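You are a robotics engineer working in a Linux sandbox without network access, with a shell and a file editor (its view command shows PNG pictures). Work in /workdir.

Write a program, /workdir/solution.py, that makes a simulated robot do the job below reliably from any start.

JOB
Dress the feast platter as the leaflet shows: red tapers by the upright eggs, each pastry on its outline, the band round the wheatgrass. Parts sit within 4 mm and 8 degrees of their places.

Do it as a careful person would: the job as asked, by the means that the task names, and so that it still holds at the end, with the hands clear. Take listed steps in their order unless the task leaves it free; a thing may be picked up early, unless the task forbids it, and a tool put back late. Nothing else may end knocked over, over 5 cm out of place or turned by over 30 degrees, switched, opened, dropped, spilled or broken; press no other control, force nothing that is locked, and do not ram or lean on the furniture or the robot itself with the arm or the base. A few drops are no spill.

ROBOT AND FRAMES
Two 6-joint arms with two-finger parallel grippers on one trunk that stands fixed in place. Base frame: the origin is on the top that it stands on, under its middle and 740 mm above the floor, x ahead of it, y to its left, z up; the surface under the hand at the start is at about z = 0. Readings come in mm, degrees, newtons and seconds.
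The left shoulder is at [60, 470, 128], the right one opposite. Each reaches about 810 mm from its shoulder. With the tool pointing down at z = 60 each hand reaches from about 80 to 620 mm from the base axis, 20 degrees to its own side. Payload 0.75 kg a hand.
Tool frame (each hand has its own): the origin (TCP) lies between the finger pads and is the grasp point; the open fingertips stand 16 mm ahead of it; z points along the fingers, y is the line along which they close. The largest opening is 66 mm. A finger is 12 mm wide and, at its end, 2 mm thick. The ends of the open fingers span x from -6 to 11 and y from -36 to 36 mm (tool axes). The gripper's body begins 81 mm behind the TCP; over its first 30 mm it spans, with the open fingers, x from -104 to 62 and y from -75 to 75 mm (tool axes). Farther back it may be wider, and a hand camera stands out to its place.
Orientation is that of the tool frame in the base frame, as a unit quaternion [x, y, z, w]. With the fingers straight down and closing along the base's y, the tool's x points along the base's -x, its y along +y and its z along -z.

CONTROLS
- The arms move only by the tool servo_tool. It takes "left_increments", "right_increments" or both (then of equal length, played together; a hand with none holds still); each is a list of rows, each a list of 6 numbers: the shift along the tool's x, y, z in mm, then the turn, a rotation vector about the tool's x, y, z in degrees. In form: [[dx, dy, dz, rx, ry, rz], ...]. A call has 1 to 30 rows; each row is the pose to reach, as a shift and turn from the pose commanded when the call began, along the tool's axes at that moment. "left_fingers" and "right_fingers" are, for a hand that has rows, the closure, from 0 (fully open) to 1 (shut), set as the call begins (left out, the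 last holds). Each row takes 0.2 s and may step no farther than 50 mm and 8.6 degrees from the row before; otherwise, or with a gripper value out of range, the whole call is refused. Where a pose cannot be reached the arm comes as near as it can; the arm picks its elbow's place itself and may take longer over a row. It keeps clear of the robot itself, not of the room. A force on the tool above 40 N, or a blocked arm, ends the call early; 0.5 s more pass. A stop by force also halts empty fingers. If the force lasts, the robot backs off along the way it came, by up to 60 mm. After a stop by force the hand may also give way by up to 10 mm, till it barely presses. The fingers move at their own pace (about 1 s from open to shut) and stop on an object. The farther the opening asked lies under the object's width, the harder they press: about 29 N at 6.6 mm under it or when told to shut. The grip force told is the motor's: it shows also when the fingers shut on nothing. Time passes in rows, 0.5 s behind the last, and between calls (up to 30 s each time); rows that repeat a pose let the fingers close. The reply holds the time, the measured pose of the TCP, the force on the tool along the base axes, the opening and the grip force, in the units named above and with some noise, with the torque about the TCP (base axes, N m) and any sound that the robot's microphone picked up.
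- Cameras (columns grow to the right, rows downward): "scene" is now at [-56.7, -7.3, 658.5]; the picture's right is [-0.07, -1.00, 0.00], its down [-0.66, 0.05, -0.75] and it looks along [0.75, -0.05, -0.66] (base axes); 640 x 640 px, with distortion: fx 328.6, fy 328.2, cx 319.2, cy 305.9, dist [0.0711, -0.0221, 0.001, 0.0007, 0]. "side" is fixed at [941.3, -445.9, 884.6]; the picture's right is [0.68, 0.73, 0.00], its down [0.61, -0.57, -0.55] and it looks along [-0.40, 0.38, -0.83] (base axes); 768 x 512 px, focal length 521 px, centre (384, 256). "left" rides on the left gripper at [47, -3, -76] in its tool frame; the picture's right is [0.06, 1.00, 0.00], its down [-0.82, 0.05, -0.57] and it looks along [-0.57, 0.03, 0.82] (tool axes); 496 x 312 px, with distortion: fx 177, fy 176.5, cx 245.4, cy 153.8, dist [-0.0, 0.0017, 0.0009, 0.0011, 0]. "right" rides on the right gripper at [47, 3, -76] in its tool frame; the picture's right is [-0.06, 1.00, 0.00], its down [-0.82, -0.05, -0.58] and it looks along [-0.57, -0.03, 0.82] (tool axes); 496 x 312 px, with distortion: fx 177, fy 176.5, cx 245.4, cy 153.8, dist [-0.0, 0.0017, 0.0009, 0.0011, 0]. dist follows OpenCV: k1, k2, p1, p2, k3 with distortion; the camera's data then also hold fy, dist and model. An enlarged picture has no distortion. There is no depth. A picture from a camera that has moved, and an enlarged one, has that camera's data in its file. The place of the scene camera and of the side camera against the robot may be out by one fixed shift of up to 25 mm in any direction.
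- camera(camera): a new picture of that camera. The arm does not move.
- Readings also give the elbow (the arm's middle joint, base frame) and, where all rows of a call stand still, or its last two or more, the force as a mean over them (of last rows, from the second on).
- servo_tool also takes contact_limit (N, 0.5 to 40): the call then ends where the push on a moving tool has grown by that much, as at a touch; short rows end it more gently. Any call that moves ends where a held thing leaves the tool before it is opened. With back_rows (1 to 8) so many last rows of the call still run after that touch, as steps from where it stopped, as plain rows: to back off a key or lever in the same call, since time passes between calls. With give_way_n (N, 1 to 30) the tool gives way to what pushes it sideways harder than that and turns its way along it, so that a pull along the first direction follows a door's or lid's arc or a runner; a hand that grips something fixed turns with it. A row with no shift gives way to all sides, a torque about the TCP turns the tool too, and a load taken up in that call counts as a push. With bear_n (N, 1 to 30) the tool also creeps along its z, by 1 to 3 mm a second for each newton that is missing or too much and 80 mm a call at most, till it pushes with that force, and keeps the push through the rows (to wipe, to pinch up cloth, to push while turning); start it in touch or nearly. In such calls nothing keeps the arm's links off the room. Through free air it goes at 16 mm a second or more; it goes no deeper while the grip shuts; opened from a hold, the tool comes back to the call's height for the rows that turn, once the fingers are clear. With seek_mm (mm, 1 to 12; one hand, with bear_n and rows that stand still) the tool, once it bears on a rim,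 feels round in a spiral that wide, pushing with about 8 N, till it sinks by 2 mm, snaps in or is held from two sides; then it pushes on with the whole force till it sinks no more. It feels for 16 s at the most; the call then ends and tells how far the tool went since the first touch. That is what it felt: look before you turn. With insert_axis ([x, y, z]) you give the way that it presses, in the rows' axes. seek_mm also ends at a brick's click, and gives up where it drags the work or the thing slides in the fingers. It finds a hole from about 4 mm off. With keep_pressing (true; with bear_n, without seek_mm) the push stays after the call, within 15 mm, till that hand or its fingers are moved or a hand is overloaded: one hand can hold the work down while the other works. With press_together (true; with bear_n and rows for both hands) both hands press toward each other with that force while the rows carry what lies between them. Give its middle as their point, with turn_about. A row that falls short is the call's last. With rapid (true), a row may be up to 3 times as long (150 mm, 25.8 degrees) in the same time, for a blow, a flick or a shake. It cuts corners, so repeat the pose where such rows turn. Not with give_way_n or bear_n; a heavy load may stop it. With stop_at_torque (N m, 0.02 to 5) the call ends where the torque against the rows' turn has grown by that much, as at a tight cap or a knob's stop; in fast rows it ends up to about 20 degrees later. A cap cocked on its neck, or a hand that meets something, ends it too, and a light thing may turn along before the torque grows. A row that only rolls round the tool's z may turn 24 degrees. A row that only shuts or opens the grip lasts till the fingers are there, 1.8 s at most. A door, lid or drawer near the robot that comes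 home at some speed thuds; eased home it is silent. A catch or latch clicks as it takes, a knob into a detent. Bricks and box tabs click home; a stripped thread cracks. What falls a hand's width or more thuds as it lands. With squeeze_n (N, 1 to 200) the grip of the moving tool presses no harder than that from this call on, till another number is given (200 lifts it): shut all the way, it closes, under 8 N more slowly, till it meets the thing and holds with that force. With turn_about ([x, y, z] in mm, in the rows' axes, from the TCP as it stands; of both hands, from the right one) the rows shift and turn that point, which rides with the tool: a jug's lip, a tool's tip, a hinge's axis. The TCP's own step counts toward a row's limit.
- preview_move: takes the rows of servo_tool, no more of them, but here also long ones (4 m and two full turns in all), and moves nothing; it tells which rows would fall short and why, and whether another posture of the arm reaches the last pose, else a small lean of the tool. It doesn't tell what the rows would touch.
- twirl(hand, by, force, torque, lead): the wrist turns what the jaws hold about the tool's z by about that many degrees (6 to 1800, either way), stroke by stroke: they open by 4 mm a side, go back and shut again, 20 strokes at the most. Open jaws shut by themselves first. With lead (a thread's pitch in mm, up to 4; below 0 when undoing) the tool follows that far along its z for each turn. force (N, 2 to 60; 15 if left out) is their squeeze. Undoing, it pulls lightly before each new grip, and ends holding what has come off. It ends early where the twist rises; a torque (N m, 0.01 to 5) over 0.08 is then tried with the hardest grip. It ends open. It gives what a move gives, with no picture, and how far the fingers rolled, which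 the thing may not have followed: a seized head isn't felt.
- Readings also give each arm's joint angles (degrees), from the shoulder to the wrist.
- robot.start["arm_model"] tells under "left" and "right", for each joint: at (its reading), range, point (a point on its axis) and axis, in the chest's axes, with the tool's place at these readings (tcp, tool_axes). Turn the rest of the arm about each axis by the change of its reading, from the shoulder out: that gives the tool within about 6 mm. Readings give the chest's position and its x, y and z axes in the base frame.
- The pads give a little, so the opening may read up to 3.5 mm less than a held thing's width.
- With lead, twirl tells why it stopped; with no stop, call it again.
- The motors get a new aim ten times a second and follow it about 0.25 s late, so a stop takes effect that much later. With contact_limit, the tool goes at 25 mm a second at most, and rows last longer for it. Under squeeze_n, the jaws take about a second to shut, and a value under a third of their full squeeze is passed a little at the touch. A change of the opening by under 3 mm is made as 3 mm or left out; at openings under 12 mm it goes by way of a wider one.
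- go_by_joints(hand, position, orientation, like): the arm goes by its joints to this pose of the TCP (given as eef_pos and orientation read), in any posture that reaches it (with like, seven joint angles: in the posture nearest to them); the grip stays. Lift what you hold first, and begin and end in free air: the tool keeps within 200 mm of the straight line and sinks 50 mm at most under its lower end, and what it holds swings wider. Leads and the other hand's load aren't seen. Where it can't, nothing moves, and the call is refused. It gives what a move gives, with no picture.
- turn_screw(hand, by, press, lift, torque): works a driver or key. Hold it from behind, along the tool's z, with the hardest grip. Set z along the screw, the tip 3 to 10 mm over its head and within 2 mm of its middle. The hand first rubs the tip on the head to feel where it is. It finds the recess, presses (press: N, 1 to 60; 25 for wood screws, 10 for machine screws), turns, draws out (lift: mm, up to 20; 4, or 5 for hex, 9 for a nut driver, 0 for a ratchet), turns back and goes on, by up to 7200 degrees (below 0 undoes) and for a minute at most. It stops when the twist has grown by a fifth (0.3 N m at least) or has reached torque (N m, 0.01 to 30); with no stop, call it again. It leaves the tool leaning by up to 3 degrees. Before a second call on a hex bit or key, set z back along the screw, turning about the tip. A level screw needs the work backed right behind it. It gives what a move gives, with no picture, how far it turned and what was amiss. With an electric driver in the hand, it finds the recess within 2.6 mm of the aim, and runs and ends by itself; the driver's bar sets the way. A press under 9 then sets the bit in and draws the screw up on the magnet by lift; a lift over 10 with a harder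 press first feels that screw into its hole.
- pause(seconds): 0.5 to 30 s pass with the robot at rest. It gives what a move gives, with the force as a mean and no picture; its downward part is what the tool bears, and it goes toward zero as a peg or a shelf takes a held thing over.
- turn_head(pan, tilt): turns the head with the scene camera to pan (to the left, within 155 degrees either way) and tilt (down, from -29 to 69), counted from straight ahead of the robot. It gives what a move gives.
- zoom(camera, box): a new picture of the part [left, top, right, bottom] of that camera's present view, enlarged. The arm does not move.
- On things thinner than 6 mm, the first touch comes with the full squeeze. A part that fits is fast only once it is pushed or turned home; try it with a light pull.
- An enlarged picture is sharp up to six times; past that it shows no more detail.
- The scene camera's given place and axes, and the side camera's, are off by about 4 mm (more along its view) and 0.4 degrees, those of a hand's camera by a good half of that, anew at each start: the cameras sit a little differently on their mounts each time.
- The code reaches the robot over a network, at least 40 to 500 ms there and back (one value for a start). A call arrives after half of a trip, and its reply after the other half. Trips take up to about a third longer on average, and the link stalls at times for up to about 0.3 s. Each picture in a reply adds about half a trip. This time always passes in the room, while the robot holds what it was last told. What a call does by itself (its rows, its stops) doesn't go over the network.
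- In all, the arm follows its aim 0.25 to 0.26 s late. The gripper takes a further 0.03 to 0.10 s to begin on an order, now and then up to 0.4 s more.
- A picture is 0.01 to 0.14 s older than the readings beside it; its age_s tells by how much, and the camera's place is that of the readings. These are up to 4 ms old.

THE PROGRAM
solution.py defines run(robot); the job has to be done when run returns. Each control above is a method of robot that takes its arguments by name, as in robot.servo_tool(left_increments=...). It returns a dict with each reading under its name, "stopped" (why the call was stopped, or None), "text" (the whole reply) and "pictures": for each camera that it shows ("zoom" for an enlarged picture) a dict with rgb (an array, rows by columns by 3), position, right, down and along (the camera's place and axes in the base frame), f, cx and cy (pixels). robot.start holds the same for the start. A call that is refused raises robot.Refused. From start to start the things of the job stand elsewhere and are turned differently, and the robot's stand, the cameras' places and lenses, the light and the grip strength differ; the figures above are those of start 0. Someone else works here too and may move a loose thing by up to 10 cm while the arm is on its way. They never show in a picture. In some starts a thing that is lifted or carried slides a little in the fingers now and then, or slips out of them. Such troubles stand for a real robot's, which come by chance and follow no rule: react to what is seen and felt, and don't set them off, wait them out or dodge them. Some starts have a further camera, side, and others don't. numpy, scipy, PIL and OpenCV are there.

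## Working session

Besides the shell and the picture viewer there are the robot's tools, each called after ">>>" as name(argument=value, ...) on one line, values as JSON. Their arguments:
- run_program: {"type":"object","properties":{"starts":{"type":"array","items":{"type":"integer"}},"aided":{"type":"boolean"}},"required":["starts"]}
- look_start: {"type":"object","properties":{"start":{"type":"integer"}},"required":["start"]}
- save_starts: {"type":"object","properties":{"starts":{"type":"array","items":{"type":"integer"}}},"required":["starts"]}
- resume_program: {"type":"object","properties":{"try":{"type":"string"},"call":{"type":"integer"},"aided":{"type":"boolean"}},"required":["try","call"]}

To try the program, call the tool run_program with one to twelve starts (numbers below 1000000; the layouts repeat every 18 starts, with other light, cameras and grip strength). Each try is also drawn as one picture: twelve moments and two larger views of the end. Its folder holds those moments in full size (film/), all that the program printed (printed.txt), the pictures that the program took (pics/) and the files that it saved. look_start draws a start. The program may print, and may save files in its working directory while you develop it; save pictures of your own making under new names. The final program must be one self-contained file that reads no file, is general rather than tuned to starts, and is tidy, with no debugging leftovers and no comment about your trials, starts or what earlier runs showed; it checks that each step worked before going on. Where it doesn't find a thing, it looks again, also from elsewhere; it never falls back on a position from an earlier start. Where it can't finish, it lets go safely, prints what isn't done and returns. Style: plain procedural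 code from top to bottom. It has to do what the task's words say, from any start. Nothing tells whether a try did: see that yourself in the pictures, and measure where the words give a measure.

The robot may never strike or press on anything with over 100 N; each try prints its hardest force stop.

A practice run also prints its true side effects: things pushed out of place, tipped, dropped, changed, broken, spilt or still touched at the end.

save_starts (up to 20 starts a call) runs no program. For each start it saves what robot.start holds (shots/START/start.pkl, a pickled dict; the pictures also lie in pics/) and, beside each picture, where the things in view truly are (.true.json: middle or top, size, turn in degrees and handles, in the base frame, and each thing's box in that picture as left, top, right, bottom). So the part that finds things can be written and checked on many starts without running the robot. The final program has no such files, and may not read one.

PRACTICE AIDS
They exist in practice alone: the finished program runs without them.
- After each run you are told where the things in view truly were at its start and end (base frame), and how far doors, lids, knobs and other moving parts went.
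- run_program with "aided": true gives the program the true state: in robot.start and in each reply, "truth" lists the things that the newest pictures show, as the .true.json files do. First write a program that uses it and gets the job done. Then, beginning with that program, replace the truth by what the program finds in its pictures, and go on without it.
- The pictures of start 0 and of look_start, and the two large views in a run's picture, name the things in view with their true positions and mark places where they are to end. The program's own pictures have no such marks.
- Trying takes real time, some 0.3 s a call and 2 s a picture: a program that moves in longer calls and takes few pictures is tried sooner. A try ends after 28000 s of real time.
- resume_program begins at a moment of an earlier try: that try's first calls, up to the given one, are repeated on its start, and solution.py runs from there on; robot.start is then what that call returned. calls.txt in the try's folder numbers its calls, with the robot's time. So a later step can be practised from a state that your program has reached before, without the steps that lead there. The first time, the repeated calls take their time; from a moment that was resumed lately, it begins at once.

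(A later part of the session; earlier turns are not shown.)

```bash
cd /workdir && cat src/p3c_world.py
```

```text
# ---------------------------------------------------------------- keeping track of the table

STRIPS = (-570, -430, -290, -150, -10, 110, 230, 360, 480)
SEATS = {("egg", "cup"): 3.3, ("egg", "ring"): 1.0, ("band", "pot"): 34.0}
LIKENESS = {"pot": 0.27, "red taper": 0.5, "yellow taper": 0.47, "band": 0.36, "egg": 0.5, "pakhlava": 0.45,
            "shekerbura": 0.42, "platter": 0.4}


def ground(points, margin=0.0):
    """Height of the table, board or platter under the points."""
    height = np.where(norm(points[..., :2] - WORLD["platter"][:2, 3], axis=-1) < 163 + margin, FLOOR, 0.0)
    for board in WORLD["boards"]:
        inside = np.all(np.abs((points - board[:3, 3]) @ board[:3, :2]) < BOARD_HALF + margin, -1)
        height = np.where(inside, BOARD_TOP, height)
    return height


def on_platter(pose, platter=None):
    return norm(pose[:2, 3] - (WORLD["platter"] if platter is None else platter)[:2, 3]) < 160


def scenery(*but):
    """All that stands on the table, but for the given things and those in a hand."""
    platter = WORLD["platter"]
    fittings = ([dict(kind="platter", pose=platter)]
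                + [dict(kind="ring", pose=platter @ turn("z", a) @ shift(122)) for a in (60, 180, 300)]
                + [dict(kind="socket", pose=platter @ turn("z", a) @ shift(65)) for a in range(0, 360, 60)])
    but += tuple(ARM[hand]["held"] for hand in HANDS)
    return [thing for thing in WORLD["fixed"] + fittings + WORLD["things"] if not any(thing is one for one in but)]


def placed_balls(kind, pose):
    return np.c_[apply(pose, KINDS[kind]["balls"][:, :3]), KINDS[kind]["balls"][:, 3]]


def obstacles(*but):
    return np.vstack([placed_balls(thing["kind"], thing["pose"]) for thing in scenery(*but)])


def seat(kind, pose):
    """The height of the thing's middle where it sits in a cup or ring, or on the pot."""
    for other in scenery() if kind in ("egg", "band") else ():
        if (kind, other["kind"]) in SEATS and norm((other["pose"][:3, 3] - middle_of(kind, pose))[:2]) < 13:
            return other["pose"][2, 3] + SEATS[kind, other["kind"]] + KINDS[kind]["middle"][2]
    return None


def downhill(kind, pose):
    """The way that the ground falls away under a pastry, or nothing where it is flat."""
    ring = circle(38, 0, 36)
    heights = ground(ring + pose[:3, 3])
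    return heading(-heights @ ring) if kind in PASTRIES and np.ptp(heights) > 5 else None


def resting(kind, pose):
    if downhill(kind, pose) is not None:
        return pose
    height = seat(kind, pose)
    return shift(z=-height_over_ground(kind, pose) if height is None else height - middle_of(kind, pose)[2]) @ pose


def slid(view, kind, pose, rise):
    """The pose that lies so much higher and looks the same from this camera."""
    ray = middle_of(kind, pose) - view["pose"][:3, 3]
    return frame(ray * rise / min(ray[2], -1)) @ pose


def set_down(view, kind, pose):
    for _ in range(2):
        pose = slid(view, kind, pose, resting(kind, pose)[2, 3] - pose[2, 3])
    return resting(kind, pose)


def flat_sight(view, kind, guesses, span, others=(), parts=None):
    return sight(view, kind, guesses, span, lambda pose: belief(kind, pose, [9, 9, 0.01, 0.01, 0.01, 4]), others, parts)


def find_furniture(robot):
    """Find the leaflet's stand and both boards, and with them the holders, cups and tea things."""
    found = []
    for kind, x, y, yaws in (("leaflet", 290, 0, range(-30, 31, 2)), ("board", 490, 290, range(-10, 11)),
                             ("board", 490, -350, range(-10, 11))):
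        for span in (110, 220):
            view = look(robot, "scene", around((x - 100 * (kind == "leaflet"), y), 150 + span))
            seen = flat_sight(view, kind, [shift(x, y) @ turn("z", yaw) for yaw in yaws], span, found[:1])
            if seen["agreement"] > 0.25:
                break
        else:
            raise Trouble(f"the {kind} was not found")
        found.append(seen)
    leaflet, left, right = (seen["pose"] for seen in found)
    WORLD["boards"] = [left, right]
    WORLD["fixed"] = ([dict(kind="leaflet", pose=leaflet), dict(kind="tea things", pose=left)]
                      + [dict(kind="cup", pose=right @ shift(100, y, BOARD_TOP)) for y in (-78, 0, 78)]
                      + [dict(kind="holder", pose=right @ shift(x, y - 1, BOARD_TOP))
                         for x in (-114, -61) for y in (-75, 0, 75)])


def leanings(view, kind, pose):
    """The pose, or for a pastry by a board's edge the ways that it may lie on, against or beside the board."""
    way, found = downhill(kind, pose), []
    level = frame(pose[:3, 3]) @ turn("z", heading(pose[:3, 0]))
    for tilt, lowest in () if way is None else ((0, BOARD_TOP), (0, 0), (9, 0), (18, 0), (27, 0)):
        lean = spun(kind, level, [tilt], turn("z", way)[:3, :3], "y")[0]
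        lean = slid(view, kind, lean, lowest - apply(lean, KINDS[kind]["body"])[:, 2].min())
        if (ground(lean[:3, 3], 3 if lowest else -5) > FLOOR) == (lowest > 0):
            found.append(lean)
    return found or [pose]


def resting_belief(kind, pose):
    """What is expected of a thing that rests somewhere about this pose."""
    if downhill(kind, pose) is not None:
        return belief(kind, pose, [8, 8, 1.5, 4, 4, 15])
    if seat(kind, pose) is not None:
        return belief(kind, pose, [8, 8, 0.6, 4, 4, 15])
    tilt = 1.0 if "taper" not in kind and pose[2, 2] > 0.999 and not on_platter(pose) else 4.0
    return belief(kind, pose, [8, 8, 8, tilt, tilt, 15], resting=True)


def resting_sight(view, kind, guesses, span, others):
    return sight(view, kind, [set_down(view, kind, guess) for guess in guesses], span,
                 lambda pose: resting_belief(kind, set_down(view, kind, pose)), others)


def convincing(seen, share=1.0, visible=0.25):
    return seen["agreement"] > share * LIKENESS[seen["kind"]] and seen["visible"] > visible


def spun(kind, pose, angles, axes=np.eye(3), axis="z"):
    """The pose turned about its middle by each of the angles."""
    pivot = frame(middle_of(kind, pose), axes)
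    return [pivot @ turn(axis, angle) @ inv(pivot) @ pose for angle in angles]


def attitudes(kind, fallen):
    """The ways a thing may rest."""
    if kind in PASTRIES:
        return [turn("z", yaw) for yaw in range(0, 180 if kind == "pakhlava" else 360, 15)]
    lying = [turn("z", yaw) @ turn("y", {"egg": 101, "pot": 97}.get(kind, 90))
             for yaw in range(0, 360, 10 if "taper" in kind else 20)]
    return [np.eye(4)] + lying * (fallen or kind == "egg")


def missing(kind):
    return KINDS[kind]["count"] - sum(thing["kind"] == kind for thing in WORLD["things"])


def overlaps(kind, pose, allowed):
    """Whether a thing at this pose would lie inside one that is known."""
    mine = placed_balls(kind, pose)
    for other in WORLD["things"]:
        if norm(other["pose"][:3, 3] - pose[:3, 3]) < 130 and {kind, other["kind"]} != {"pot", "band"}:
            theirs = placed_balls(other["kind"], other["pose"])
            if np.min(norm(mine[:, None, :3] - theirs[:, :3], axis=-1) - mine[:, 3:] - theirs[:, 3]) < -allowed:
                return True
    return False


def framed(view, kind, pose):
    return not hidden(view, apply(pose, KINDS[kind]["body"]), []).any()


def search(view, kind, centres, fallen):
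    """Add the things of this kind that show near the centres and are not known yet."""
    tint = KINDS[kind]["parts"][0]["tint"]
    level = [shift(z=7 - apply(pose, KINDS[kind]["body"])[:, 2].min()) @ pose for pose in attitudes(kind, fallen)]
    poses = [frame([*centre, 0] - middle_of(kind, pose) * [1, 1, 0]) @ pose for centre in centres for pose in level]
    rough = candidates(view, [piece for piece in KINDS[kind]["parts"] if piece["normals"] is None], poses, 65, 1.5,
                       [thing for thing in WORLD["things"] if KINDS[thing["kind"]]["parts"][0]["tint"] is tint])
    rough = [pose for pose in rough[:400] if framed(view, kind, pose)]
    failures = 0
    while rough and missing(kind) and failures < 4:
        alike = [norm(middle_of(kind, pose) - middle_of(kind, rough[0])) < 14 for pose in rough]
        here, rough = list(itertools.compress(rough, alike)), [pose for pose, same in zip(rough, alike) if not same]
        if kind in PASTRIES:
            tries = [(spun(kind, here[0], range(0, 180 if kind == "pakhlava" else 360, 6)), 13)]
        else:
            tries = [(spun(kind, pose, (0, -7, 7)), 5) for upright in (True, False)
                     for pose in [pose for pose in here if (pose[2, 2] > 0.7) == upright][:2]]
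        if overlaps(kind, here[0], 8):
            continue
        seen = max((resting_sight(view, kind, [lean for guess in guesses for lean in leanings(view, kind, guess)],
                                  span, scenery()) for guesses, span in tries),
                   key=lambda seen: seen["agreement"] + 0.12 * seen["pose"][2, 2])
        if convincing(seen) and not overlaps(kind, seen["pose"], 5.5):
            WORLD["things"].append(seen)
        else:
            failures += 1


def forget(thing):
    WORLD["things"] = [other for other in WORLD["things"] if other is not thing]


def recheck(view):
    """Confirm, follow or forget each known thing that the picture should show."""
    for thing in [thing for thing in scenery() if thing["kind"] in LOOSE and framed(view, thing["kind"], thing["pose"])]:
        kind, pose, others = thing["kind"], thing["pose"], scenery(thing)
        edges = all_edges(view, pose, KINDS[kind]["parts"], 1.2, blockers(view, kind, pose, others))
        if edges["clear"].mean() < 0.3:
            continue
        if agreement(edges, pose) > 1.3 * LIKENESS[kind]:
            thing["view"] = view
            continue
        seen = resting_sight(view, kind, spun(kind, pose, (0, -6, 6)), 8, others)
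        if convincing(seen, 0.9):
            thing.update(seen)
        elif edges["clear"].mean() > 0.45:
            forget(thing)


def move_platter(pose):
    for thing in scenery():
        if thing["kind"] in LOOSE and on_platter(thing["pose"]):
            thing["pose"] = pose @ inv(WORLD["platter"]) @ thing["pose"]
    WORLD["platter"] = pose


def find_platter(robot, wide=True):
    """Follow the platter, with what lies on it; returns the picture, or nothing where it is not found nearby."""
    for span, yaws in ((10, (0, -3, 3)), (140, range(-56, 57, 4)))[:1 + wide]:
        for _ in range(2):
            before = WORLD["platter"]
            view = look(robot, "scene", around(before[:3, 3], 165 + span, 0, 60))
            others = [thing for thing in scenery() if thing["kind"] != "platter"]
            seen = flat_sight(view, "platter", spun("platter", before, yaws), span, others)
            if seen["agreement"] < LIKENESS["platter"] * (0.6 if span > 10 else 1):
                break
            move_platter(shift(*seen["pose"][:2, 3], FLOOR) @ turn("z", heading(seen["pose"][:3, 0])))
            if span == 10:
                return view
            span, yaws = 10, (0, -3, 3)
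    if wide:
        raise Trouble("the platter was not found")
    return None


def survey(robot, hand):
    """Check the platter and this hand's side of the table; look all over for whatever is missing."""
    views = {}

    def strip(y):
        if y not in views:
            views[y] = look(robot, "scene", box([335, 735], [y - 105, y + 105], [0, 70]))
            recheck(views[y])
        return views[y]

    recheck(find_platter(robot))
    for y in (-430, -290) if hand == "right" else (230, 360):
        strip(y)
    for fallen, kind in itertools.product((False, True), LOOSE):
        home = 300 if KINDS[kind]["hand"] == "left" else -350
        for y in sorted(STRIPS, key=lambda y: abs(y - home)):
            if missing(kind) and abs(y - home) < 500 and not (fallen and kind in ("egg", *PASTRIES)):
                search(strip(y), kind, [(x, y + side) for x in (385, 495, 605, 705) for side in (-40, 40)], fallen)


def inspect(robot, hand, thing):
    """Refine a resting thing's pose with the hand's camera; returns whether it is still there."""
    kind, pose, others = thing["kind"], thing["pose"], scenery(thing)
    view = look(robot, hand, around(middle_of(kind, pose), KINDS[kind]["radius"] + 8, 0, 2 * middle_of(kind, pose)[2]))
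    families = [spun(kind, lean, (0, -6, 6)) for lean in leanings(thing["view"], kind, pose)]
    if kind == "egg":
        ways = [set_down(thing["view"], kind, frame(middle_of(kind, pose) - middle_of(kind, way)) @ way)
                for way in attitudes(kind, True)]
        families += [ways[:1], ways[1:]]
    best = (-np.inf, None, None)
    for guesses in families:
        close = resting_sight(view, kind, guesses, 9, others)
        far = resting_sight(thing["view"], kind, [close["pose"]], 9, others)
        apart = norm(middle_of(kind, close["pose"]) - middle_of(kind, far["pose"]))
        score = close["agreement"] + far["agreement"] - apart / 12
        if convincing(close, 0.85) and apart < 7 and score > best[0]:
            best = (score, close, far)
    if best[1] is not None:
        thing["pose"] = merged(kind, [seen for seen in best[1:] if convincing(seen, 0.85)],
                               resting_belief(kind, resting(kind, best[1]["pose"])), hand)
    return best[1] is not None


def merged(kind, sightings, surprise, trusted):
    """One pose from the sightings of a hand's camera and of the scene camera, true to the trusted one."""
    slack = [0.25 if seen["view"]["camera"] == trusted else 0.8 for seen in sightings]
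    pose = sightings[0]["pose"]
    for reach in (12, 4, 2):
        pose = adjust(kind, pose, [seen["edges"] for seen in sightings], surprise, reach, slack)
    return pose


def sight_held(view, kind, pose, grip, wide):
    """Find a held thing about where it should be, or else turned in the fingers."""
    doubt, pivot, others = [3, 1, 3, 2, 6, 3], grip @ frame(PAD), scenery()
    if all_edges(view, pose, KINDS[kind]["parts"], 1.2, blockers(view, kind, pose, others))["clear"].mean() < 0.17:
        return []
    pitched = [pivot @ turn("y", angle) @ inv(pivot) @ pose for angle in sorted(range(-42, 43, 6), key=abs)]
    seen = sight(view, kind, pitched[:3], 5, lambda _: belief(kind, pose, doubt, grip[:3, :3]), others)
    if wide and seen["visible"] > 0.45 and not convincing(seen, 1.3):
        swung = spun(kind, pose, range(-48, 49, 6), pose[:3, :3]) if kind in PASTRIES else []
        again = sight(view, kind, pitched + swung, 16, lambda rough: belief(kind, rough, doubt, grip[:3, :3]), others)
        if again["agreement"] > seen["agreement"] + 0.15 and again["visible"] > 0.8 * seen["visible"]:
            seen = again
    return [seen] if convincing(seen, 0.85, 0.15) else []


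def find_held(robot, hand):
    """Measure how the thing sits in the fingers; returns whether it was seen there."""
    thing, grip = ARM[hand]["held"], tool(hand)
    kind, pose, sightings = thing["kind"], grip @ thing["in_hand"], []
    for camera in ("scene",) if kind == "pot" else (hand, "scene"):
        view = look(robot, camera, middle_of(kind, pose) + (KINDS[kind]["radius"] + 6) * box(*[(-0.8, 0.8)] * 3))
        sightings += sight_held(view, kind, sightings[0]["pose"] if sightings else pose, grip, not sightings)
    if sightings:
        pose = merged(kind, sightings, belief(kind, pose, [3, 1, 3, 2, 6, 3], grip[:3, :3]), "scene")
    thing["pose"], thing["in_hand"] = pose, inv(grip) @ pose
    return bool(sightings)
```

```bash
cd /workdir && cat src/p4_move.py src/p5_calib.py
```

```text
# ---------------------------------------------------------------- keeping clear

def faces(corners):
    return np.unique(ConvexHull(corners).equations.round(3), axis=0)


PAD = np.array([3.0, 0, 12])
FINGER = np.vstack([box(xs, ys, [z]) for z, xs, ys in (
    (16, (-2, 9), (0, 2.5)), (-20, (-15, 17), (3.3, 18.5)), (-50, (-27, 29), (6, 27.5)), (-81, (-24, 24), (6, 29)))])
BODY = [box((-38, 32), (-75, 75), (-104, -80)), box((-114, -38), (-23, 23), (-141, -91)),
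        box((32, 62), (-14, 14), (-94, -71)), box((-42, 26), (-30, 30), (-225, -104))]
FINGER_FACES, BODY_FACES = faces(FINGER), [faces(part) for part in BODY]
FOREARM_FACES = faces(box((-42, 42), (-42, 42), (-35, 335)))
FINGER_EDGES = np.vstack([FINGER[:4] + (FINGER[4:8] - FINGER[:4]) * t for t in np.linspace(0, 1, 7)] + [FINGER[8:]])


def depth(points, planes):
    """Distance from a convex body, below nought inside it."""
    return np.max(points @ planes[:, :3].T + planes[:, 3], -1)


def gripper_bodies(pose, gap):
    return ([FINGER_FACES @ inv(pose @ np.diag([1, side, 1, 1]) @ shift(y=gap / 2)) for side in (1, -1)]
            + [planes @ inv(pose) for planes in BODY_FACES])


def arm_bodies(camera):
    """Faces of the parts of the arms that may be in this camera's way."""
    if camera != "scene":
        return gripper_bodies(tool(camera), ARM[camera]["gap"])[:2]
    bodies = []
    for hand in HANDS:
        elbow = ARM[hand]["base"] @ links(hand, ARM[hand]["q"] + ARM[hand]["offsets"])[2]
        bodies += gripper_bodies(tool(hand), ARM[hand]["gap"]) + [FOREARM_FACES @ inv(elbow)]
    return bodies


def near(balls, points, reach):
    low, high = points.min(0) - reach, points.max(0) + reach
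    return balls[np.all((balls[:, :3] + balls[:, 3:] > low) & (balls[:, :3] - balls[:, 3:] < high), 1)]


def hand_room(pose, opening, balls):
    """Least distance from the gripper to the balls, and its least height above the ground."""
    local = (balls[:, :3] - pose[:3, 3]) @ pose[:3, :3]
    close = (np.abs(local[:, 1]) < 100 + balls[:, 3]) & (np.abs(local[:, 0] + 25) < 115 + balls[:, 3])
    local, radius = local[close], balls[close, 3]
    low = local[:, 2] > -105 - radius
    folded = np.c_[local[low, 0], np.abs(local[low, 1]) - opening / 2, local[low, 2]]
    room = np.min(depth(folded, FINGER_FACES) - radius[low], initial=25)
    high = local[:, 2] < -45 + radius
    for planes in BODY_FACES:
        room = np.min(depth(local[high], planes) - radius[high] - 2, initial=room)
    edge = FINGER_EDGES + [0, opening / 2, 0]
    points = apply(pose, np.vstack([edge, edge * [1, -1, 1], *BODY]))
    return room, np.min(points[:, 2] - ground(points, 3))


def arm_room(hand, q, balls):
    """Least distance from the upper arm, elbow and forearm to the balls."""
    parts = [ARM[hand]["base"] @ part for part in links(hand, q + ARM[hand]["offsets"])]
    spine = np.vstack([apply(parts[1], [[0, 0, z] for z in (180, 240, 300)]),
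                       apply(parts[2], [[0, 0, z] for z in range(0, 301, 30)])])
    balls = near(balls, spine, 70)
    return np.min(norm(spine[:, None] - balls[:, :3], axis=-1) - balls[:, 3] - 45, initial=25)


def load_room(pose, load, balls):
    """Least distance from a carried thing, given as balls in the tool frame, to the balls and the ground."""
    centres = apply(pose, load[:, :3])
    balls = near(balls, centres, 25 + load[:, 3].max())
    gaps = norm(centres[:, None] - balls[:, :3], axis=-1) - balls[:, 3] - load[:, 3:]
    return min(np.min(gaps, initial=25), np.min(centres[:, 2] - load[:, 3] - ground(centres, 8)))


def room_at(hand, q, opening, balls, load=None):
    pose = tool_at(hand, q)
    room = min(*hand_room(pose, opening, balls), arm_room(hand, q, balls))
    return room if load is None else min(room, load_room(pose, load, balls))


def within_reach(hand, pose):
    """The pose, drawn towards the shoulder as far as needed to keep the elbow bent."""
    for _ in range(60):
        q = joints_for(hand, pose)
        if min(q[2], q[2] + ARM[hand]["offsets"][2]) > JOINT_LOW[2] - 2:
            break
        wrist = pose[:3, 3] - HAND_LENGTH * pose[:3, 2] - SHOULDER[hand]
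        pose = frame(-2 * unit(wrist * [1, 1, 0])) @ pose
    return pose


def lifted(hand, pose, height):
    return within_reach(hand, shift(z=max(0.0, height - pose[2, 3])) @ pose)


def swing(hand, start, end, height, pace):
    """Postures of an eased move by the joints, the tool kept at or above the height."""
    a, b = joints_for(hand, start), joints_for(hand, end)
    steps = tool_at(hand, a + (b - a) * np.linspace(0, 1, 9)[:, None])
    steps = np.array([to_row(inv(p) @ q) for p, q in zip(steps, steps[1:])])
    count = 1 + int(11 * max(norm(steps[:, :3], axis=1).max() / pace, norm(steps[:, 3:], axis=1).max() / 7.5))
    shares = np.arange(1, count + 1) / count
    path = []
    for share in shares - 0.06 * np.sin(2 * np.pi * shares):
        plain = a + (b - a) * share
        raised = joints_for(hand, lifted(hand, tool_at(hand, plain), height))
        path.append(raised if np.abs(raised - plain).max() < 40 and joint_margin(hand, raised) > -6 else plain)
    return path


def route(hand, goal, opening, balls, load):
    """Up, across and down to the goal, no higher than needed; nothing where no way is clear."""
    start, pace = tool(hand), 40 if load is None else 30
    ends = min(room_at(hand, q, opening, balls, load) for q in (ARM[hand]["q"], joints_for(hand, goal)))
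    for needed in (12, 6):
        for height in np.arange(min(start[2, 3], goal[2, 3]), 330, 15):
            above, over = lifted(hand, start, height), lifted(hand, goal, height)
            across = swing(hand, above, over, height, pace)
            finer = [(a + b) / 2 for a, b in zip([joints_for(hand, above)] + across, across)] + across
            if any(room_at(hand, q, opening, balls, load) < needed for q in finer + [joints_for(hand, above)]):
                continue
            rise = line(hand, start, above, 20) if height > start[2, 3] + 1 else []
            sink = line(hand, over, goal, 15) if height > goal[2, 3] + 1 else []
            if all(room_at(hand, q, opening, balls, load) > min(ends - 2, 4) for q in rise + sink):
                return rise + rise[-1:] + across + across[-1:] * bool(sink) + sink
    return None


def travel(robot, hand, goal, opening=None, must=True):
    """Take the hand, with what it holds, to the goal by a clear way."""
    arm = ARM[hand]
    options = {} if opening is None else {hand + "_fingers": closure(opening)}
    for _ in range(3):
        held = arm["held"]
        load = None if held is None else placed_balls(held["kind"], held["in_hand"])
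        path = route(hand, goal, max(arm["gap"], opening or 0), obstacles(), load)
        if path is None:
            break
        stopped = drive(robot, {hand: path}, **options)
        if not stopped:
            return True
        if held is not None and not holding(hand):
            raise Trouble(f"the {held['kind']} slipped out")
        anchor(robot, hand)
    if must:
        raise Trouble(f"the {hand} hand found no clear way")
    return False


# ---------------------------------------------------------------- calibrating the arms

PARK = {hand: pointing_down([260, -520 * SIDE[hand], 260]) for hand in HANDS}
VIEWPOINTS = np.array([[-14, 28, 48, -29, 95, -64], [-7, -4, 110, 9, 34, -118], [-8, 22, 84, -39, 30, -70],
                       [-18, 39, 51, 38, 101, -30], [-35, 2, 114, 60, 53, -11], [-6, 22, 72, 10, 98, 16],
                       [-2, 22, 85, 46, 33, 74], [-13, 49, 36, 48, 80, 134], [-43, 11, 89, 41, 72, 156]], float)
ARM_DOUBT = np.r_[[3] * 6, 15, 15, 3, 0.6, 0.6, 0.6, 1.5, 1.5, 5, 0.25, 0.25, 0.25]


def take_stock(robot):
    for store in (ARM, LENS, WORLD):
        store.clear()
    for camera in ("scene",) + HANDS:
        LENS[camera] = dict(robot.start["pictures"][camera], gain=np.ones(3, np.float32))
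    WORLD.update(scene=given_pose(LENS["scene"]), platter=shift(510, 0, FLOOR), things=[], boards=[], fixed=[])
    for hand in HANDS:
        ARM[hand] = dict(sent=reading_pose(robot.start, hand), held=None, lag=np.c_[np.zeros(6), -SAG, FRICTION],
                         lag_spread=np.tile(np.diag([0.1, 0.2, 0.1]) ** 2, (6, 1, 1)),
                         given_mount=inv(reading_pose(robot.start, hand)) @ given_pose(LENS[hand]))
        set_errors(hand, np.zeros(18))
    note(robot.start)


def set_errors(hand, errors):
    ARM[hand].update(offsets=errors[:6], mount=ARM[hand]["given_mount"] @ from_row(errors[12:]),
                     base=frame(SHOULDER[hand]) @ from_row(errors[6:12]) @ frame(-SHOULDER[hand]))


def fit_arm(hand, sightings):
    """Fit joint offsets, base and camera mount to the platter poses seen; returns each sighting's misfit."""
    errors, trust = np.zeros(18), np.ones(len(sightings))

    def misfit(change):
        set_errors(hand, errors + change)
        return np.concatenate([root @ to_row(inv(seen) @ inv(tool_at(hand, q) @ ARM[hand]["mount"]) @ WORLD["platter"])
                               for q, seen, root in sightings])

    for turn_of_fit in range(7):
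        error, slope = jacobian(misfit, 18)
        sizes = norm(error.reshape(-1, 6), axis=1)
        if turn_of_fit > 2:
            trust = 1 / (1 + (sizes / 4) ** 2)
        weight = np.repeat(trust, 6)
        errors = errors - np.linalg.solve(slope.T @ (slope * weight[:, None]) + np.diag(ARM_DOUBT ** -2.0),
                                          slope.T @ (weight * error) + errors / ARM_DOUBT ** 2)
    set_errors(hand, errors)
    return sizes


def sight_platter(robot, hand, first):
    """The platter's pose in the hand camera, or nothing where too little of it shows."""
    platter = WORLD["platter"]
    view = look(robot, hand, around(platter[:3, 3], 220 if first else 175))
    yaw = heading(platter[:3, 0])
    guesses = [platter, search_platter(view, platter[:3, 3], 75, yaw + np.arange(-12, 13, 2))]
    fits = [fit_marks(view, guess, [20, 20, 20, 5, 5, 5], (16, 12, 8, 6, 4, 3, 2)) for guess in guesses]
    seen, information, count = max(fits, key=lambda fit: fit[2])
    if count < 120:
        return []
    if first:
        balance(hand, view, seen)
    spread = 9 * inv(information) + np.diag([0.15] * 3 + [0.04] * 3) ** 2
    return [(view["q"], inv(view["pose"]) @ seen, np.linalg.cholesky(inv(spread)).T)]


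def calibrate(robot, hand):
    """Look at the platter from many postures to learn where this hand truly is."""
    for _ in range(3):
        sightings, before = [], WORLD["platter"]
        facing = SIDE[hand] * heading(before[:3, 3] - SHOULDER[hand])
        for viewpoint in VIEWPOINTS:
            q = viewpoint + [min(facing, 52), 0, 0, 0, 0, 0] - ARM[hand]["offsets"]
            if travel(robot, hand, tool_at(hand, q), must=False):
                sightings += sight_platter(robot, hand, not sightings)
            if sightings:
                sizes = fit_arm(hand, sightings)
        travel(robot, hand, PARK[hand])
        find_platter(robot)
        if sightings and np.sum(sizes < 4) >= 5 and norm(to_row(inv(before) @ WORLD["platter"])) < 1.5:
            return
    raise Trouble(f"the {hand} arm could not be calibrated")
```

```bash
cd /workdir && cat src/p6_plan.py src/p7_act.py
```

```text
# ---------------------------------------------------------------- choosing grips

def grip(point, yaw=0.0, pitch=0.0, roll=0.0):
    """A tool pose in a thing's own frame, with the pads about the point."""
    return frame(point) @ turn("z", yaw) @ turn("x", roll) @ turn("y", 180 + pitch) @ frame(-PAD)


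def low_grip(x, tips, yaw, pitch, roll=0.0):
    """A grip on a flat thing that keeps the fingertips so high above its base."""
    dip = np.abs([np.cos(np.radians(pitch)), *np.sin(np.radians([pitch, roll]))]) @ [4, 6, 22]
    return grip((x, 0, tips + dip), yaw, pitch, roll)


def pastry_grips(x, yaws, skews):
    """Square grips are best; a skewed or rolled one reaches a pastry that lies awkwardly."""
    return [(low_grip(x, tips, yaw + skew, pitch, roll), (skew / 22) ** 2 + (roll / 9) ** 2 + (tips > 5))
            for tips, yaw, skew, pitch, roll in itertools.product((4.2, 8.5), yaws, skews, range(-56, 57, 8), (0, -10, 10))]


def handling(grips, symmetry, squeeze, heights):
    """Grips with their costs, the turns that leave the thing looking the same, and the squeeze in newtons.

    The heights over its place are those at which it is carried, lined up and let go.
    """
    return dict(grips=np.array([pose for pose, _ in grips]), costs=np.array([cost for _, cost in grips], float),
                spins=turn("z", np.arange(0, 360, symmetry)), squeeze=squeeze, rise=heights[0], stops=heights[1:])


TAPER_HANDLING = handling([(grip((0, 0, z), 0, pitch), z / 60 - 0.7) for z in (42, 56, 70)
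                           for pitch in range(-100, 101, 10)], 15, 9, (58, 22, 4))
HANDLING = {
    "pot": handling([(grip((0, 0, 24), 0, pitch), 0) for pitch in range(-100, 101, 5)], 15, 9, (88, 12, 3.5)),
    "band": handling([(low_grip(0, 3.8, 0, pitch), 0) for pitch in range(-50, 51, 5)], 15, 3, (80, 69, 2.5)),
    "red taper": TAPER_HANDLING,
    "yellow taper": TAPER_HANDLING,
    "egg": handling([(grip((0, 0, 25.5), 0, pitch, roll), abs(roll) / 40) for roll in (0, -25, 25, -50, 50)
                     for pitch in range(-160, 161, 20 if roll else 5)], 15, 7, (45, 16, 3)),
    "pakhlava": handling(pastry_grips(0, (-31, 31), (0, -14, 14, -28, 28)), 180, 3, (35, 9, 1.5)),
    "shekerbura": handling(pastry_grips(2.8, (-90, 90), (0, -15, 15, -30, 30, -45, 45)), 360, 3, (35, 9, 1.5)),
}
EXTRA_MOVE = 3.0


def awkwardness(hand, kind, tools, floor):
    """A cost for each tool pose, from its lean and from how near the joints come to their limits."""
    lean = angle_between(tools[..., :3, 2], [0, 0, -1])
    half = KINDS[kind]["width"] / 2
    corners = np.vstack([box((-2, 9), (-half, half), [16]), *BODY[:3]])
    possible = lean < 63
    possible[possible] = (tools[possible][:, 2, :3] @ corners.T).min(1) + tools[possible][:, 2, 3] > floor - 1
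    margin = np.minimum(*[joint_margin(hand, joints_for(hand, shift(z=z) @ tools[possible]))
                          for z in (0, HANDLING[kind]["rise"])])
    cost = np.full(lean.shape, np.inf)
    cost[possible] = np.where(margin > 0, (lean[possible] / 35) ** 2 + 1.5 * ramp(margin, 10, 0) ** 2, np.inf)
    return cost


def crowding(hand, kind, pose, tool_pose, balls, slack=0.0):
    """A cost for how tight it is round the fingers and how much they hide, and the opening that suits best."""
    own = placed_balls(kind, pose) - [0, 0, 0, slack]
    close = np.vstack([near(balls, apply(tool_pose, [PAD, [0, 0, -140]]), 135), own])
    swept = np.vstack([close - [0, 0, z, 0] for z in (0, 9, 20, 35)])
    cost, best = np.inf, 66.0
    for opening in np.unique(np.minimum(KINDS[kind]["width"] + np.array([8, 13, 19, 30]), 66)):
        room, height = hand_room(tool_pose, opening, swept)
        if room > 0.5 and height > 0.5:
            cost, best = min((cost, best), (5 * ramp(room, 6 + slack, 0.5) ** 2 + 4 * ramp(height, 4, 0.5) ** 2, opening))
    if arm_room(hand, joints_for(hand, tool_pose), balls) < 3:
        return np.inf, best
    covered = behind(WORLD["scene"][:3, 3], own[:, :3], gripper_bodies(tool_pose, KINDS[kind]["width"]))
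    return cost + (3 if kind == "pot" else 0.8) * covered.mean() ** 2, best


def ease(hand, kind, pose, balls):
    """The cost of the best way to hold a thing that is at this pose."""
    way = HANDLING[kind]
    tools = pose @ way["spins"] @ way["grips"][:, None]
    cost = awkwardness(hand, kind, tools, ground(pose[:3, 3], -20)) + way["costs"][:, None]
    best = np.inf
    for k in np.argsort(cost, axis=None)[:60]:
        if cost.flat[k] + 0.3 < best:
            best = min(best, cost.flat[k] + crowding(hand, kind, pose, tools.reshape(-1, 4, 4)[k], balls)[0])
    return best


def free_spots(hand, kind, balls):
    """Resting poses on clear flat ground in easy reach, where a thing can be put down and taken anew."""
    x, y = np.meshgrid(np.arange(390.0, 660, 15), SHOULDER[hand][1] + SIDE[hand] * np.arange(-100.0, 300, 15))
    spots = np.c_[x.ravel(), y.ravel(), np.zeros(x.size)]
    under = ground(spots[:, None] + circle(KINDS[kind]["radius"] + 8, 0, 16))
    spots = spots[(np.ptp(under, axis=1) == 0) & (under[:, 0] != FLOOR)]
    room = np.array([np.min(norm(balls[:, :2] - spot[:2], axis=1) - balls[:, 3]) for spot in spots]) - KINDS[kind]["radius"]
    poses = []
    for distance in (400, 520):
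        merit = np.minimum(room, 45) - 0.2 * np.abs(norm((spots - SHOULDER[hand])[:, :2], axis=1) - distance)
        if room[np.argmax(merit)] > 0:
            poses += [resting(kind, frame(spots[np.argmax(merit)] - middle_of(kind, way) * [1, 1, 0]) @ way)
                      for way in attitudes(kind, kind != "band")]
    return poses


def plan_move(hand, thing, goals):
    """The first move of the easiest way to one of the goals, by way of up to two free spots.

    Gives the tool's pose and opening for taking the thing, unless it is held, and for putting it down.
    """
    kind, held, balls = thing["kind"], ARM[hand]["held"] is thing, obstacles(thing)
    grips, extra = HANDLING[kind]["grips"], HANDLING[kind]["costs"]
    if held:
        grips, extra = np.concatenate([grips, [inv(thing["in_hand"])]]), np.r_[extra, 0]
    poses = [thing["pose"], *goals, *free_spots(hand, kind, balls)]
    holds = HANDLING[kind]["spins"] @ grips[:, None]
    cost = np.array([awkwardness(hand, kind, pose @ holds, ground(pose[:3, 3], -20)) for pose in poses])
    for k in range(1 + held * len(goals)):
        cost[k] += np.abs(joints_for(hand, poses[k] @ holds) - ARM[hand]["q"]).max(-1) / 200
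    openings = {}
    if held:
        cost[0] = np.inf
        cost[0, -1, 0], openings[0, len(grips) - 1, 0] = 0, None
    arrived = np.where([0 < k <= len(goals) for k in range(len(poses))], 0, np.inf)
    least = cost.min(2)
    for _ in range(1500):
        to_go = [arrived]
        for _ in range(2):
            onward = np.min(least + to_go[-1][:, None], 0) + extra
            to_go.append(np.r_[np.inf, np.minimum(arrived, np.min(least + onward, 1) + EXTRA_MOVE)[1:]])
        chain, state = [], 0
        while arrived[state] > 0:
            total = least[state] + extra + least + to_go.pop()[:, None]
            after, g = np.unravel_index(np.argmin(total), total.shape)
            if total[after, g] == np.inf:
                return None
            chain += [(s, g, np.argmin(cost[s, g])) for s in (state, after)]
            state = after
        unchecked = [step for step in chain if step not in openings]
        if not unchecked:
            take, put = (poses[s] @ holds[g, m] for s, g, m in chain[:2])
            return dict(take=take, put=put, goal=poses[chain[1][0]], final=len(chain) == 2,
                        opening=openings[chain[0]], release=openings[chain[1]],
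                        cost=[(round(cost[c], 1), extra[c[1]]) for c in chain])
        for s, g, m in unchecked:
            penalty, openings[s, g, m] = crowding(hand, kind, poses[s], poses[s] @ holds[g, m], balls,
                                                  2.5 * (held and g == len(grips) - 1))
            cost[s, g, m] += penalty
            least[s, g] = cost[s, g].min()
    return None


# ---------------------------------------------------------------- the leaflet's design

STEPS = (("pot",), ("band",), ("red taper", "yellow taper"), ("egg",), ("pakhlava",), ("shekerbura",))
SLOTS = {kind: [turn("z", angle) @ shift(radius, 0, height) for angle in angles] for kind, radius, height, angles in (
    ("pot", 0, 0, [0]), ("band", 0, SEATS["band", "pot"], [0]), ("red taper", 65, 0, range(60, 360, 120)),
    ("yellow taper", 65, 0, range(0, 360, 120)), ("egg", 122, SEATS["egg", "ring"], range(60, 360, 120)),
    ("pakhlava", 122, 0, range(30, 360, 60)), ("shekerbura", 122, 0, range(0, 360, 120)))}


def twin(kind, goal, pose):
    """Of the poses that look the same as the goal, the one nearest to the pose."""
    between = (inv(goal) @ pose)[:2, :2]
    yaw = np.degrees(np.arctan2(between[1, 0] - between[0, 1], between[0, 0] + between[1, 1]))
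    return goal @ turn("z", yaw - (wrap(yaw, 360 / len(HANDLING[kind]["spins"])) if kind in PASTRIES else 0))


def misplacement(kind, pose, goal):
    """How many mm and degrees a thing is from the goal."""
    goal = twin(kind, goal, pose)
    return norm(middle_of(kind, pose) - middle_of(kind, goal)), norm(to_row(inv(goal) @ pose)[3:])


def fills(thing, slot):
    distance, angle = misplacement(thing["kind"], thing["pose"], WORLD["platter"] @ slot)
    return distance < 3 and angle < 6


def in_place(thing):
    return any(fills(thing, slot) for slot in SLOTS[thing["kind"]])


def open_slots(kinds):
    return [(kind, slot) for kind in kinds for slot in SLOTS[kind]
            if not any(thing["kind"] == kind and fills(thing, slot) for thing in WORLD["things"])]


# ---------------------------------------------------------------- taking and putting down

def holding(hand):
    return ARM[hand]["gap"] > 0.45 * KINDS[ARM[hand]["held"]["kind"]]["width"]


def glide(robot, goals, pace=10):
    """Move one or both hands in a straight line."""
    stopped = drive(robot, {hand: line(hand, tool(hand), goal, pace) for hand, goal in goals.items()})
    if stopped:
        raise Trouble(f"a move was stopped: {stopped}")


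def planned(hand, thing, slots):
    move = plan_move(hand, thing, [WORLD["platter"] @ slot for slot in slots])
    if move is None:
        raise Trouble(f"no way was found to move the {thing['kind']}")
    return move


def check_held(robot, hand):
    thing = ARM[hand]["held"]
    if not holding(hand):
        raise Trouble(f"the {thing['kind']} is not in the hand")
    return find_held(robot, hand)


def take(robot, hand, thing, slots):
    """Look at the thing from close by, grip it and lift it; it is left where it proves to be in place."""
    kind, way = thing["kind"], HANDLING[thing["kind"]]
    move = planned(hand, thing, slots)
    travel(robot, hand, shift(z=way["rise"]) @ move["take"], move["opening"])
    if not inspect(robot, hand, thing):
        raise Trouble(f"the {kind} is no longer where it was")
    if in_place(thing):
        return
    move = planned(hand, thing, slots)
    travel(robot, hand, shift(z=way["rise"]) @ move["take"], move["opening"])
    for height, tolerance in ((max(22, way["rise"] - 55), 1.5), (0, 1.0)):
        glide(robot, {hand: shift(z=height) @ move["take"]})
        settle(robot, hand, shift(z=height) @ move["take"], PAD, tolerance, 1.3 * tolerance)
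    fingers(robot, {hand: 0}, way["squeeze"], rows=8)
    off_centre = apply(inv(tool(hand)) @ move["take"], PAD)[1]
    thing["in_hand"], ARM[hand]["held"] = shift(y=-off_centre) @ inv(tool(hand)) @ thing["pose"], thing
    if not holding(hand):
        raise Trouble(f"the fingers missed the {kind}")
    glide(robot, {hand: shift(z=way["rise"]) @ move["take"]}, 8)
    check_held(robot, hand)


def lower(robot, hand, goal, height, expected):
    """Bring the held thing to a height over the goal, checked by sight; returns whether it got there."""
    thing = ARM[hand]["held"]
    sideways, tries = (1.3, 5) if height > 5 else (1.9, 2)
    for _ in range(3):
        aim = shift(z=height) @ twin(thing["kind"], goal, thing["pose"])
        target = aim @ inv(thing["in_hand"])
        change = to_row(inv(shift(z=height) @ expected) @ target)
        if norm(change[:3]) > 9 or norm(change[3:]) > 9 or joint_margin(hand, joints_for(hand, target)) < -4:
            return False
        glide(robot, {hand: target}, 7)
        settle(robot, hand, target, thing["in_hand"][:3, 3], 0.65 * sideways, 1.6, tries)
        check_held(robot, hand)
        off = thing["pose"][:3, 3] - aim[:3, 3]
        if norm(off[:2]) < sideways and abs(off[2]) < 2.5 and misplacement(thing["kind"], thing["pose"], aim)[1] < 4:
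            return True
    return False


def put(robot, hand, slots):
    """Put the held thing in one of the slots, or on a free spot from where it can be taken better."""
    thing = ARM[hand]["held"]
    way = HANDLING[thing["kind"]]
    for _ in range(4):
        move, before = planned(hand, thing, slots), WORLD["platter"]
        travel(robot, hand, shift(z=way["rise"]) @ move["put"])
        find_platter(robot)
        goal = WORLD["platter"] @ inv(before) @ move["goal"] if move["final"] else move["goal"]
        check_held(robot, hand)
        if all(lower(robot, hand, goal, height, move["put"]) for height in way["stops"]):
            break
    else:
        raise Trouble(f"the {thing['kind']} could not be lined up")
    fingers(robot, {hand: max(move["release"], ARM[hand]["gap"] + 6)})
    thing["pose"], ARM[hand]["held"] = resting(thing["kind"], thing["pose"]), None
    glide(robot, {hand: within_reach(hand, shift(z=way["rise"]) @ tool(hand))})


# ---------------------------------------------------------------- turning the platter

RIM_OPENING, RIM_BACK = 16, shift(z=-28)
RIM_WAYS = list(itertools.product(range(0, 360, 8), (28, 14, 0), (-90, 90)))
RIM_GRIPS = np.array([turn("z", angle) @ shift(165.3, 0, 8) @ turn("y", lean) @ grip((0, 0, 0), yaw)
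                      for angle, lean, yaw in RIM_WAYS])


def rim_holds(hand, poses):
    """Where this hand can pinch the rim and follow it through the platter's poses: cost, bearing and grip."""
    things = [thing for thing in scenery() if thing["kind"] != "platter"]
    scenes = [np.vstack([placed_balls(thing["kind"], pose @ inv(poses[0]) @ thing["pose"] if on_platter(thing["pose"])
                                      else thing["pose"]) for thing in things]) for pose in poses]
    q = joints_for(hand, poses[:, None] @ RIM_GRIPS)
    margin = np.minimum(joint_margin(hand, q), joint_margin(hand, joints_for(hand, poses[:, None] @ RIM_GRIPS @ RIM_BACK)))
    holds = []
    for k in np.nonzero((margin.min(0) > 1) & (np.abs(np.diff(q, axis=0)).max((0, 2)) < 40))[0]:
        room, height = np.min([hand_room(pose @ RIM_GRIPS[k], RIM_OPENING, balls) for pose, balls in zip(poses, scenes)], 0)
        if room > 4 and height > 2 and min(arm_room(hand, *step) for step in zip(q[:, k], scenes)) > 8:
            cost = ramp(room, 12, 4) + ramp(margin[:, k].min(), 10, 0) + (28 - RIM_WAYS[k][1]) / 40
            holds.append((cost, RIM_WAYS[k][0], RIM_GRIPS[k]))
    return holds


def plan_stroke(angle):
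    """The first of as few equal strokes as will turn the platter by the angle, and each hand's grip for it."""
    for count in range(1 + int(abs(angle) // 95), 12):
        poses = WORLD["platter"] @ turn("z", np.linspace(0, angle / count, 9))
        pairs = [(left[0] + right[0] + ramp((right[1] - left[1]) % 360, 140, 95), left[2], right[2])
                 for left, right in itertools.product(*[rim_holds(hand, poses) for hand in HANDS])
                 if 95 < (right[1] - left[1]) % 360 < 220]
        if pairs:
            return angle / count, dict(zip(HANDS, min(pairs, key=lambda pair: pair[0])[1:]))
    raise Trouble("the platter's rim cannot be held")


def stroke(robot, angle, grips):
    """Pinch the rim with both hands, turn the platter about its middle and let go."""
    before = WORLD["platter"]
    for hand in HANDS if angle > 0 else HANDS[::-1]:
        travel(robot, hand, before @ grips[hand] @ RIM_BACK, RIM_OPENING)
    find_platter(robot)
    start = WORLD["platter"]
    if norm(to_row(inv(before) @ start)) > 4:
        return 0.0
    glide(robot, {hand: start @ grips[hand] for hand in HANDS}, 7)
    for hand in HANDS:
        settle(robot, hand, start @ grips[hand], PAD, 1.2, 1.5)
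    fingers(robot, dict.fromkeys(HANDS, 0), 15)
    shares = np.linspace(0, 1, 5 + int(abs(angle) / 3))[1:]
    poses = start @ turn("z", angle * (shares - 0.12 * np.sin(2 * np.pi * shares)))
    stopped = drive(robot, {hand: list(joints_for(hand, poses @ grips[hand])) for hand in HANDS}, free=False)
    across = [apply(tool("right"), PAD) - apply(tool("left"), PAD),
              apply(start @ grips["right"], PAD) - apply(start @ grips["left"], PAD)]
    move_platter(start @ turn("z", wrap(heading(across[0]) - heading(across[1]))))
    fingers(robot, dict.fromkeys(HANDS, RIM_OPENING))
    glide(robot, {hand: tool(hand) @ RIM_BACK for hand in HANDS})
    find_platter(robot)
    if stopped:
        raise Trouble(f"turning the platter was stopped: {stopped}")
    return wrap(heading(WORLD["platter"][:3, 0]) - heading(start[:3, 0]))


def turn_platter(robot, angle):
    for _ in range(7):
        if abs(angle) < 6:
            return
        angle -= stroke(robot, *plan_stroke(angle))
    raise Trouble("the platter did not turn")


# ---------------------------------------------------------------- the job

def slot_costs(hand, slots, angle):
    """How awkward each slot would be with the platter turned by the angle."""
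    now = WORLD["platter"]
    move_platter(now @ turn("z", angle))
    balls = obstacles(*[thing for thing in WORLD["things"] if on_platter(thing["pose"]) and not in_place(thing)])
    costs = np.array([ease(hand, kind, WORLD["platter"] @ slot, balls) for kind, slot in slots])
    move_platter(now)
    return costs


def best_turn(hand, slots):
    """The turn that brings the most slots within easy reach for the fewest strokes."""
    def merit(angle):
        costs = slot_costs(hand, slots, angle)
        handy = costs[costs < EASY]
        return np.sum(EASY + 2 - handy) / (1 + abs(angle) / 120) - min(costs.min(), 99) / 100
    return max((angle for angle in range(-170, 181, 10) if abs(angle) > 15), key=merit)


EASY = 2.4


def advance(robot, kinds):
    """Put one more thing of these kinds in its place, or turn the platter so that one can be."""
    hand, slots = KINDS[kinds[0]]["hand"], open_slots(kinds)
    costs = slot_costs(hand, slots, 0)
    if costs.min() > EASY:
        angle = best_turn(hand, slots)
        if slot_costs(hand, slots, angle).min() < costs.min() - 0.5:
            turn_platter(robot, angle)
            return
    kind = slots[np.argmin(costs)][0]
    handy = [slot for (its, slot), cost in zip(slots, costs) if its == kind and cost <= max(EASY, costs.min())]
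    loose = [thing for thing in WORLD["things"] if thing["kind"] == kind and not in_place(thing)]
    if not loose:
        raise Trouble(f"no {kind} was found")
    thing = min(loose, key=lambda thing: ease(hand, kind, thing["pose"], obstacles(thing)))
    take(robot, hand, thing, handy)
    if ARM[hand]["held"] is not None:
        put(robot, hand, handy)


def park(robot):
    for hand in HANDS:
        if norm(tool(hand)[:3, 3] - PARK[hand][:3, 3]) > 40:
            travel(robot, hand, PARK[hand])


def let_go(robot):
    """After trouble: set down what is held, open the hands and take them away."""
    for hand in HANDS:
        thing = ARM[hand]["held"]
        if thing is not None and holding(hand):
            put(robot, hand, [])
        ARM[hand]["held"] = None
    park(robot)
    for hand in HANDS:
        anchor(robot, hand)


def prepare(robot):
    take_stock(robot)
    park(robot)
    for hand in HANDS:
        anchor(robot, hand)
    level_world(robot)
    find_furniture(robot)
    for hand in HANDS:
        survey(robot, hand)
        calibrate(robot, hand)


def run(robot):
    prepare(robot)
    home, troubles = heading(WORLD["platter"][:3, 0]), 0
    for kinds in STEPS:
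        for _ in range(20):
            try:
                park(robot)
                survey(robot, KINDS[kinds[0]]["hand"])
                if not open_slots(kinds):
                    break
                advance(robot, kinds)
            except Trouble as trouble:
                print(trouble)
                troubles += 1
                if troubles > 3:
                    return
                let_go(robot)
    turn_platter(robot, wrap(home - heading(WORLD["platter"][:3, 0])))
    park(robot)
```

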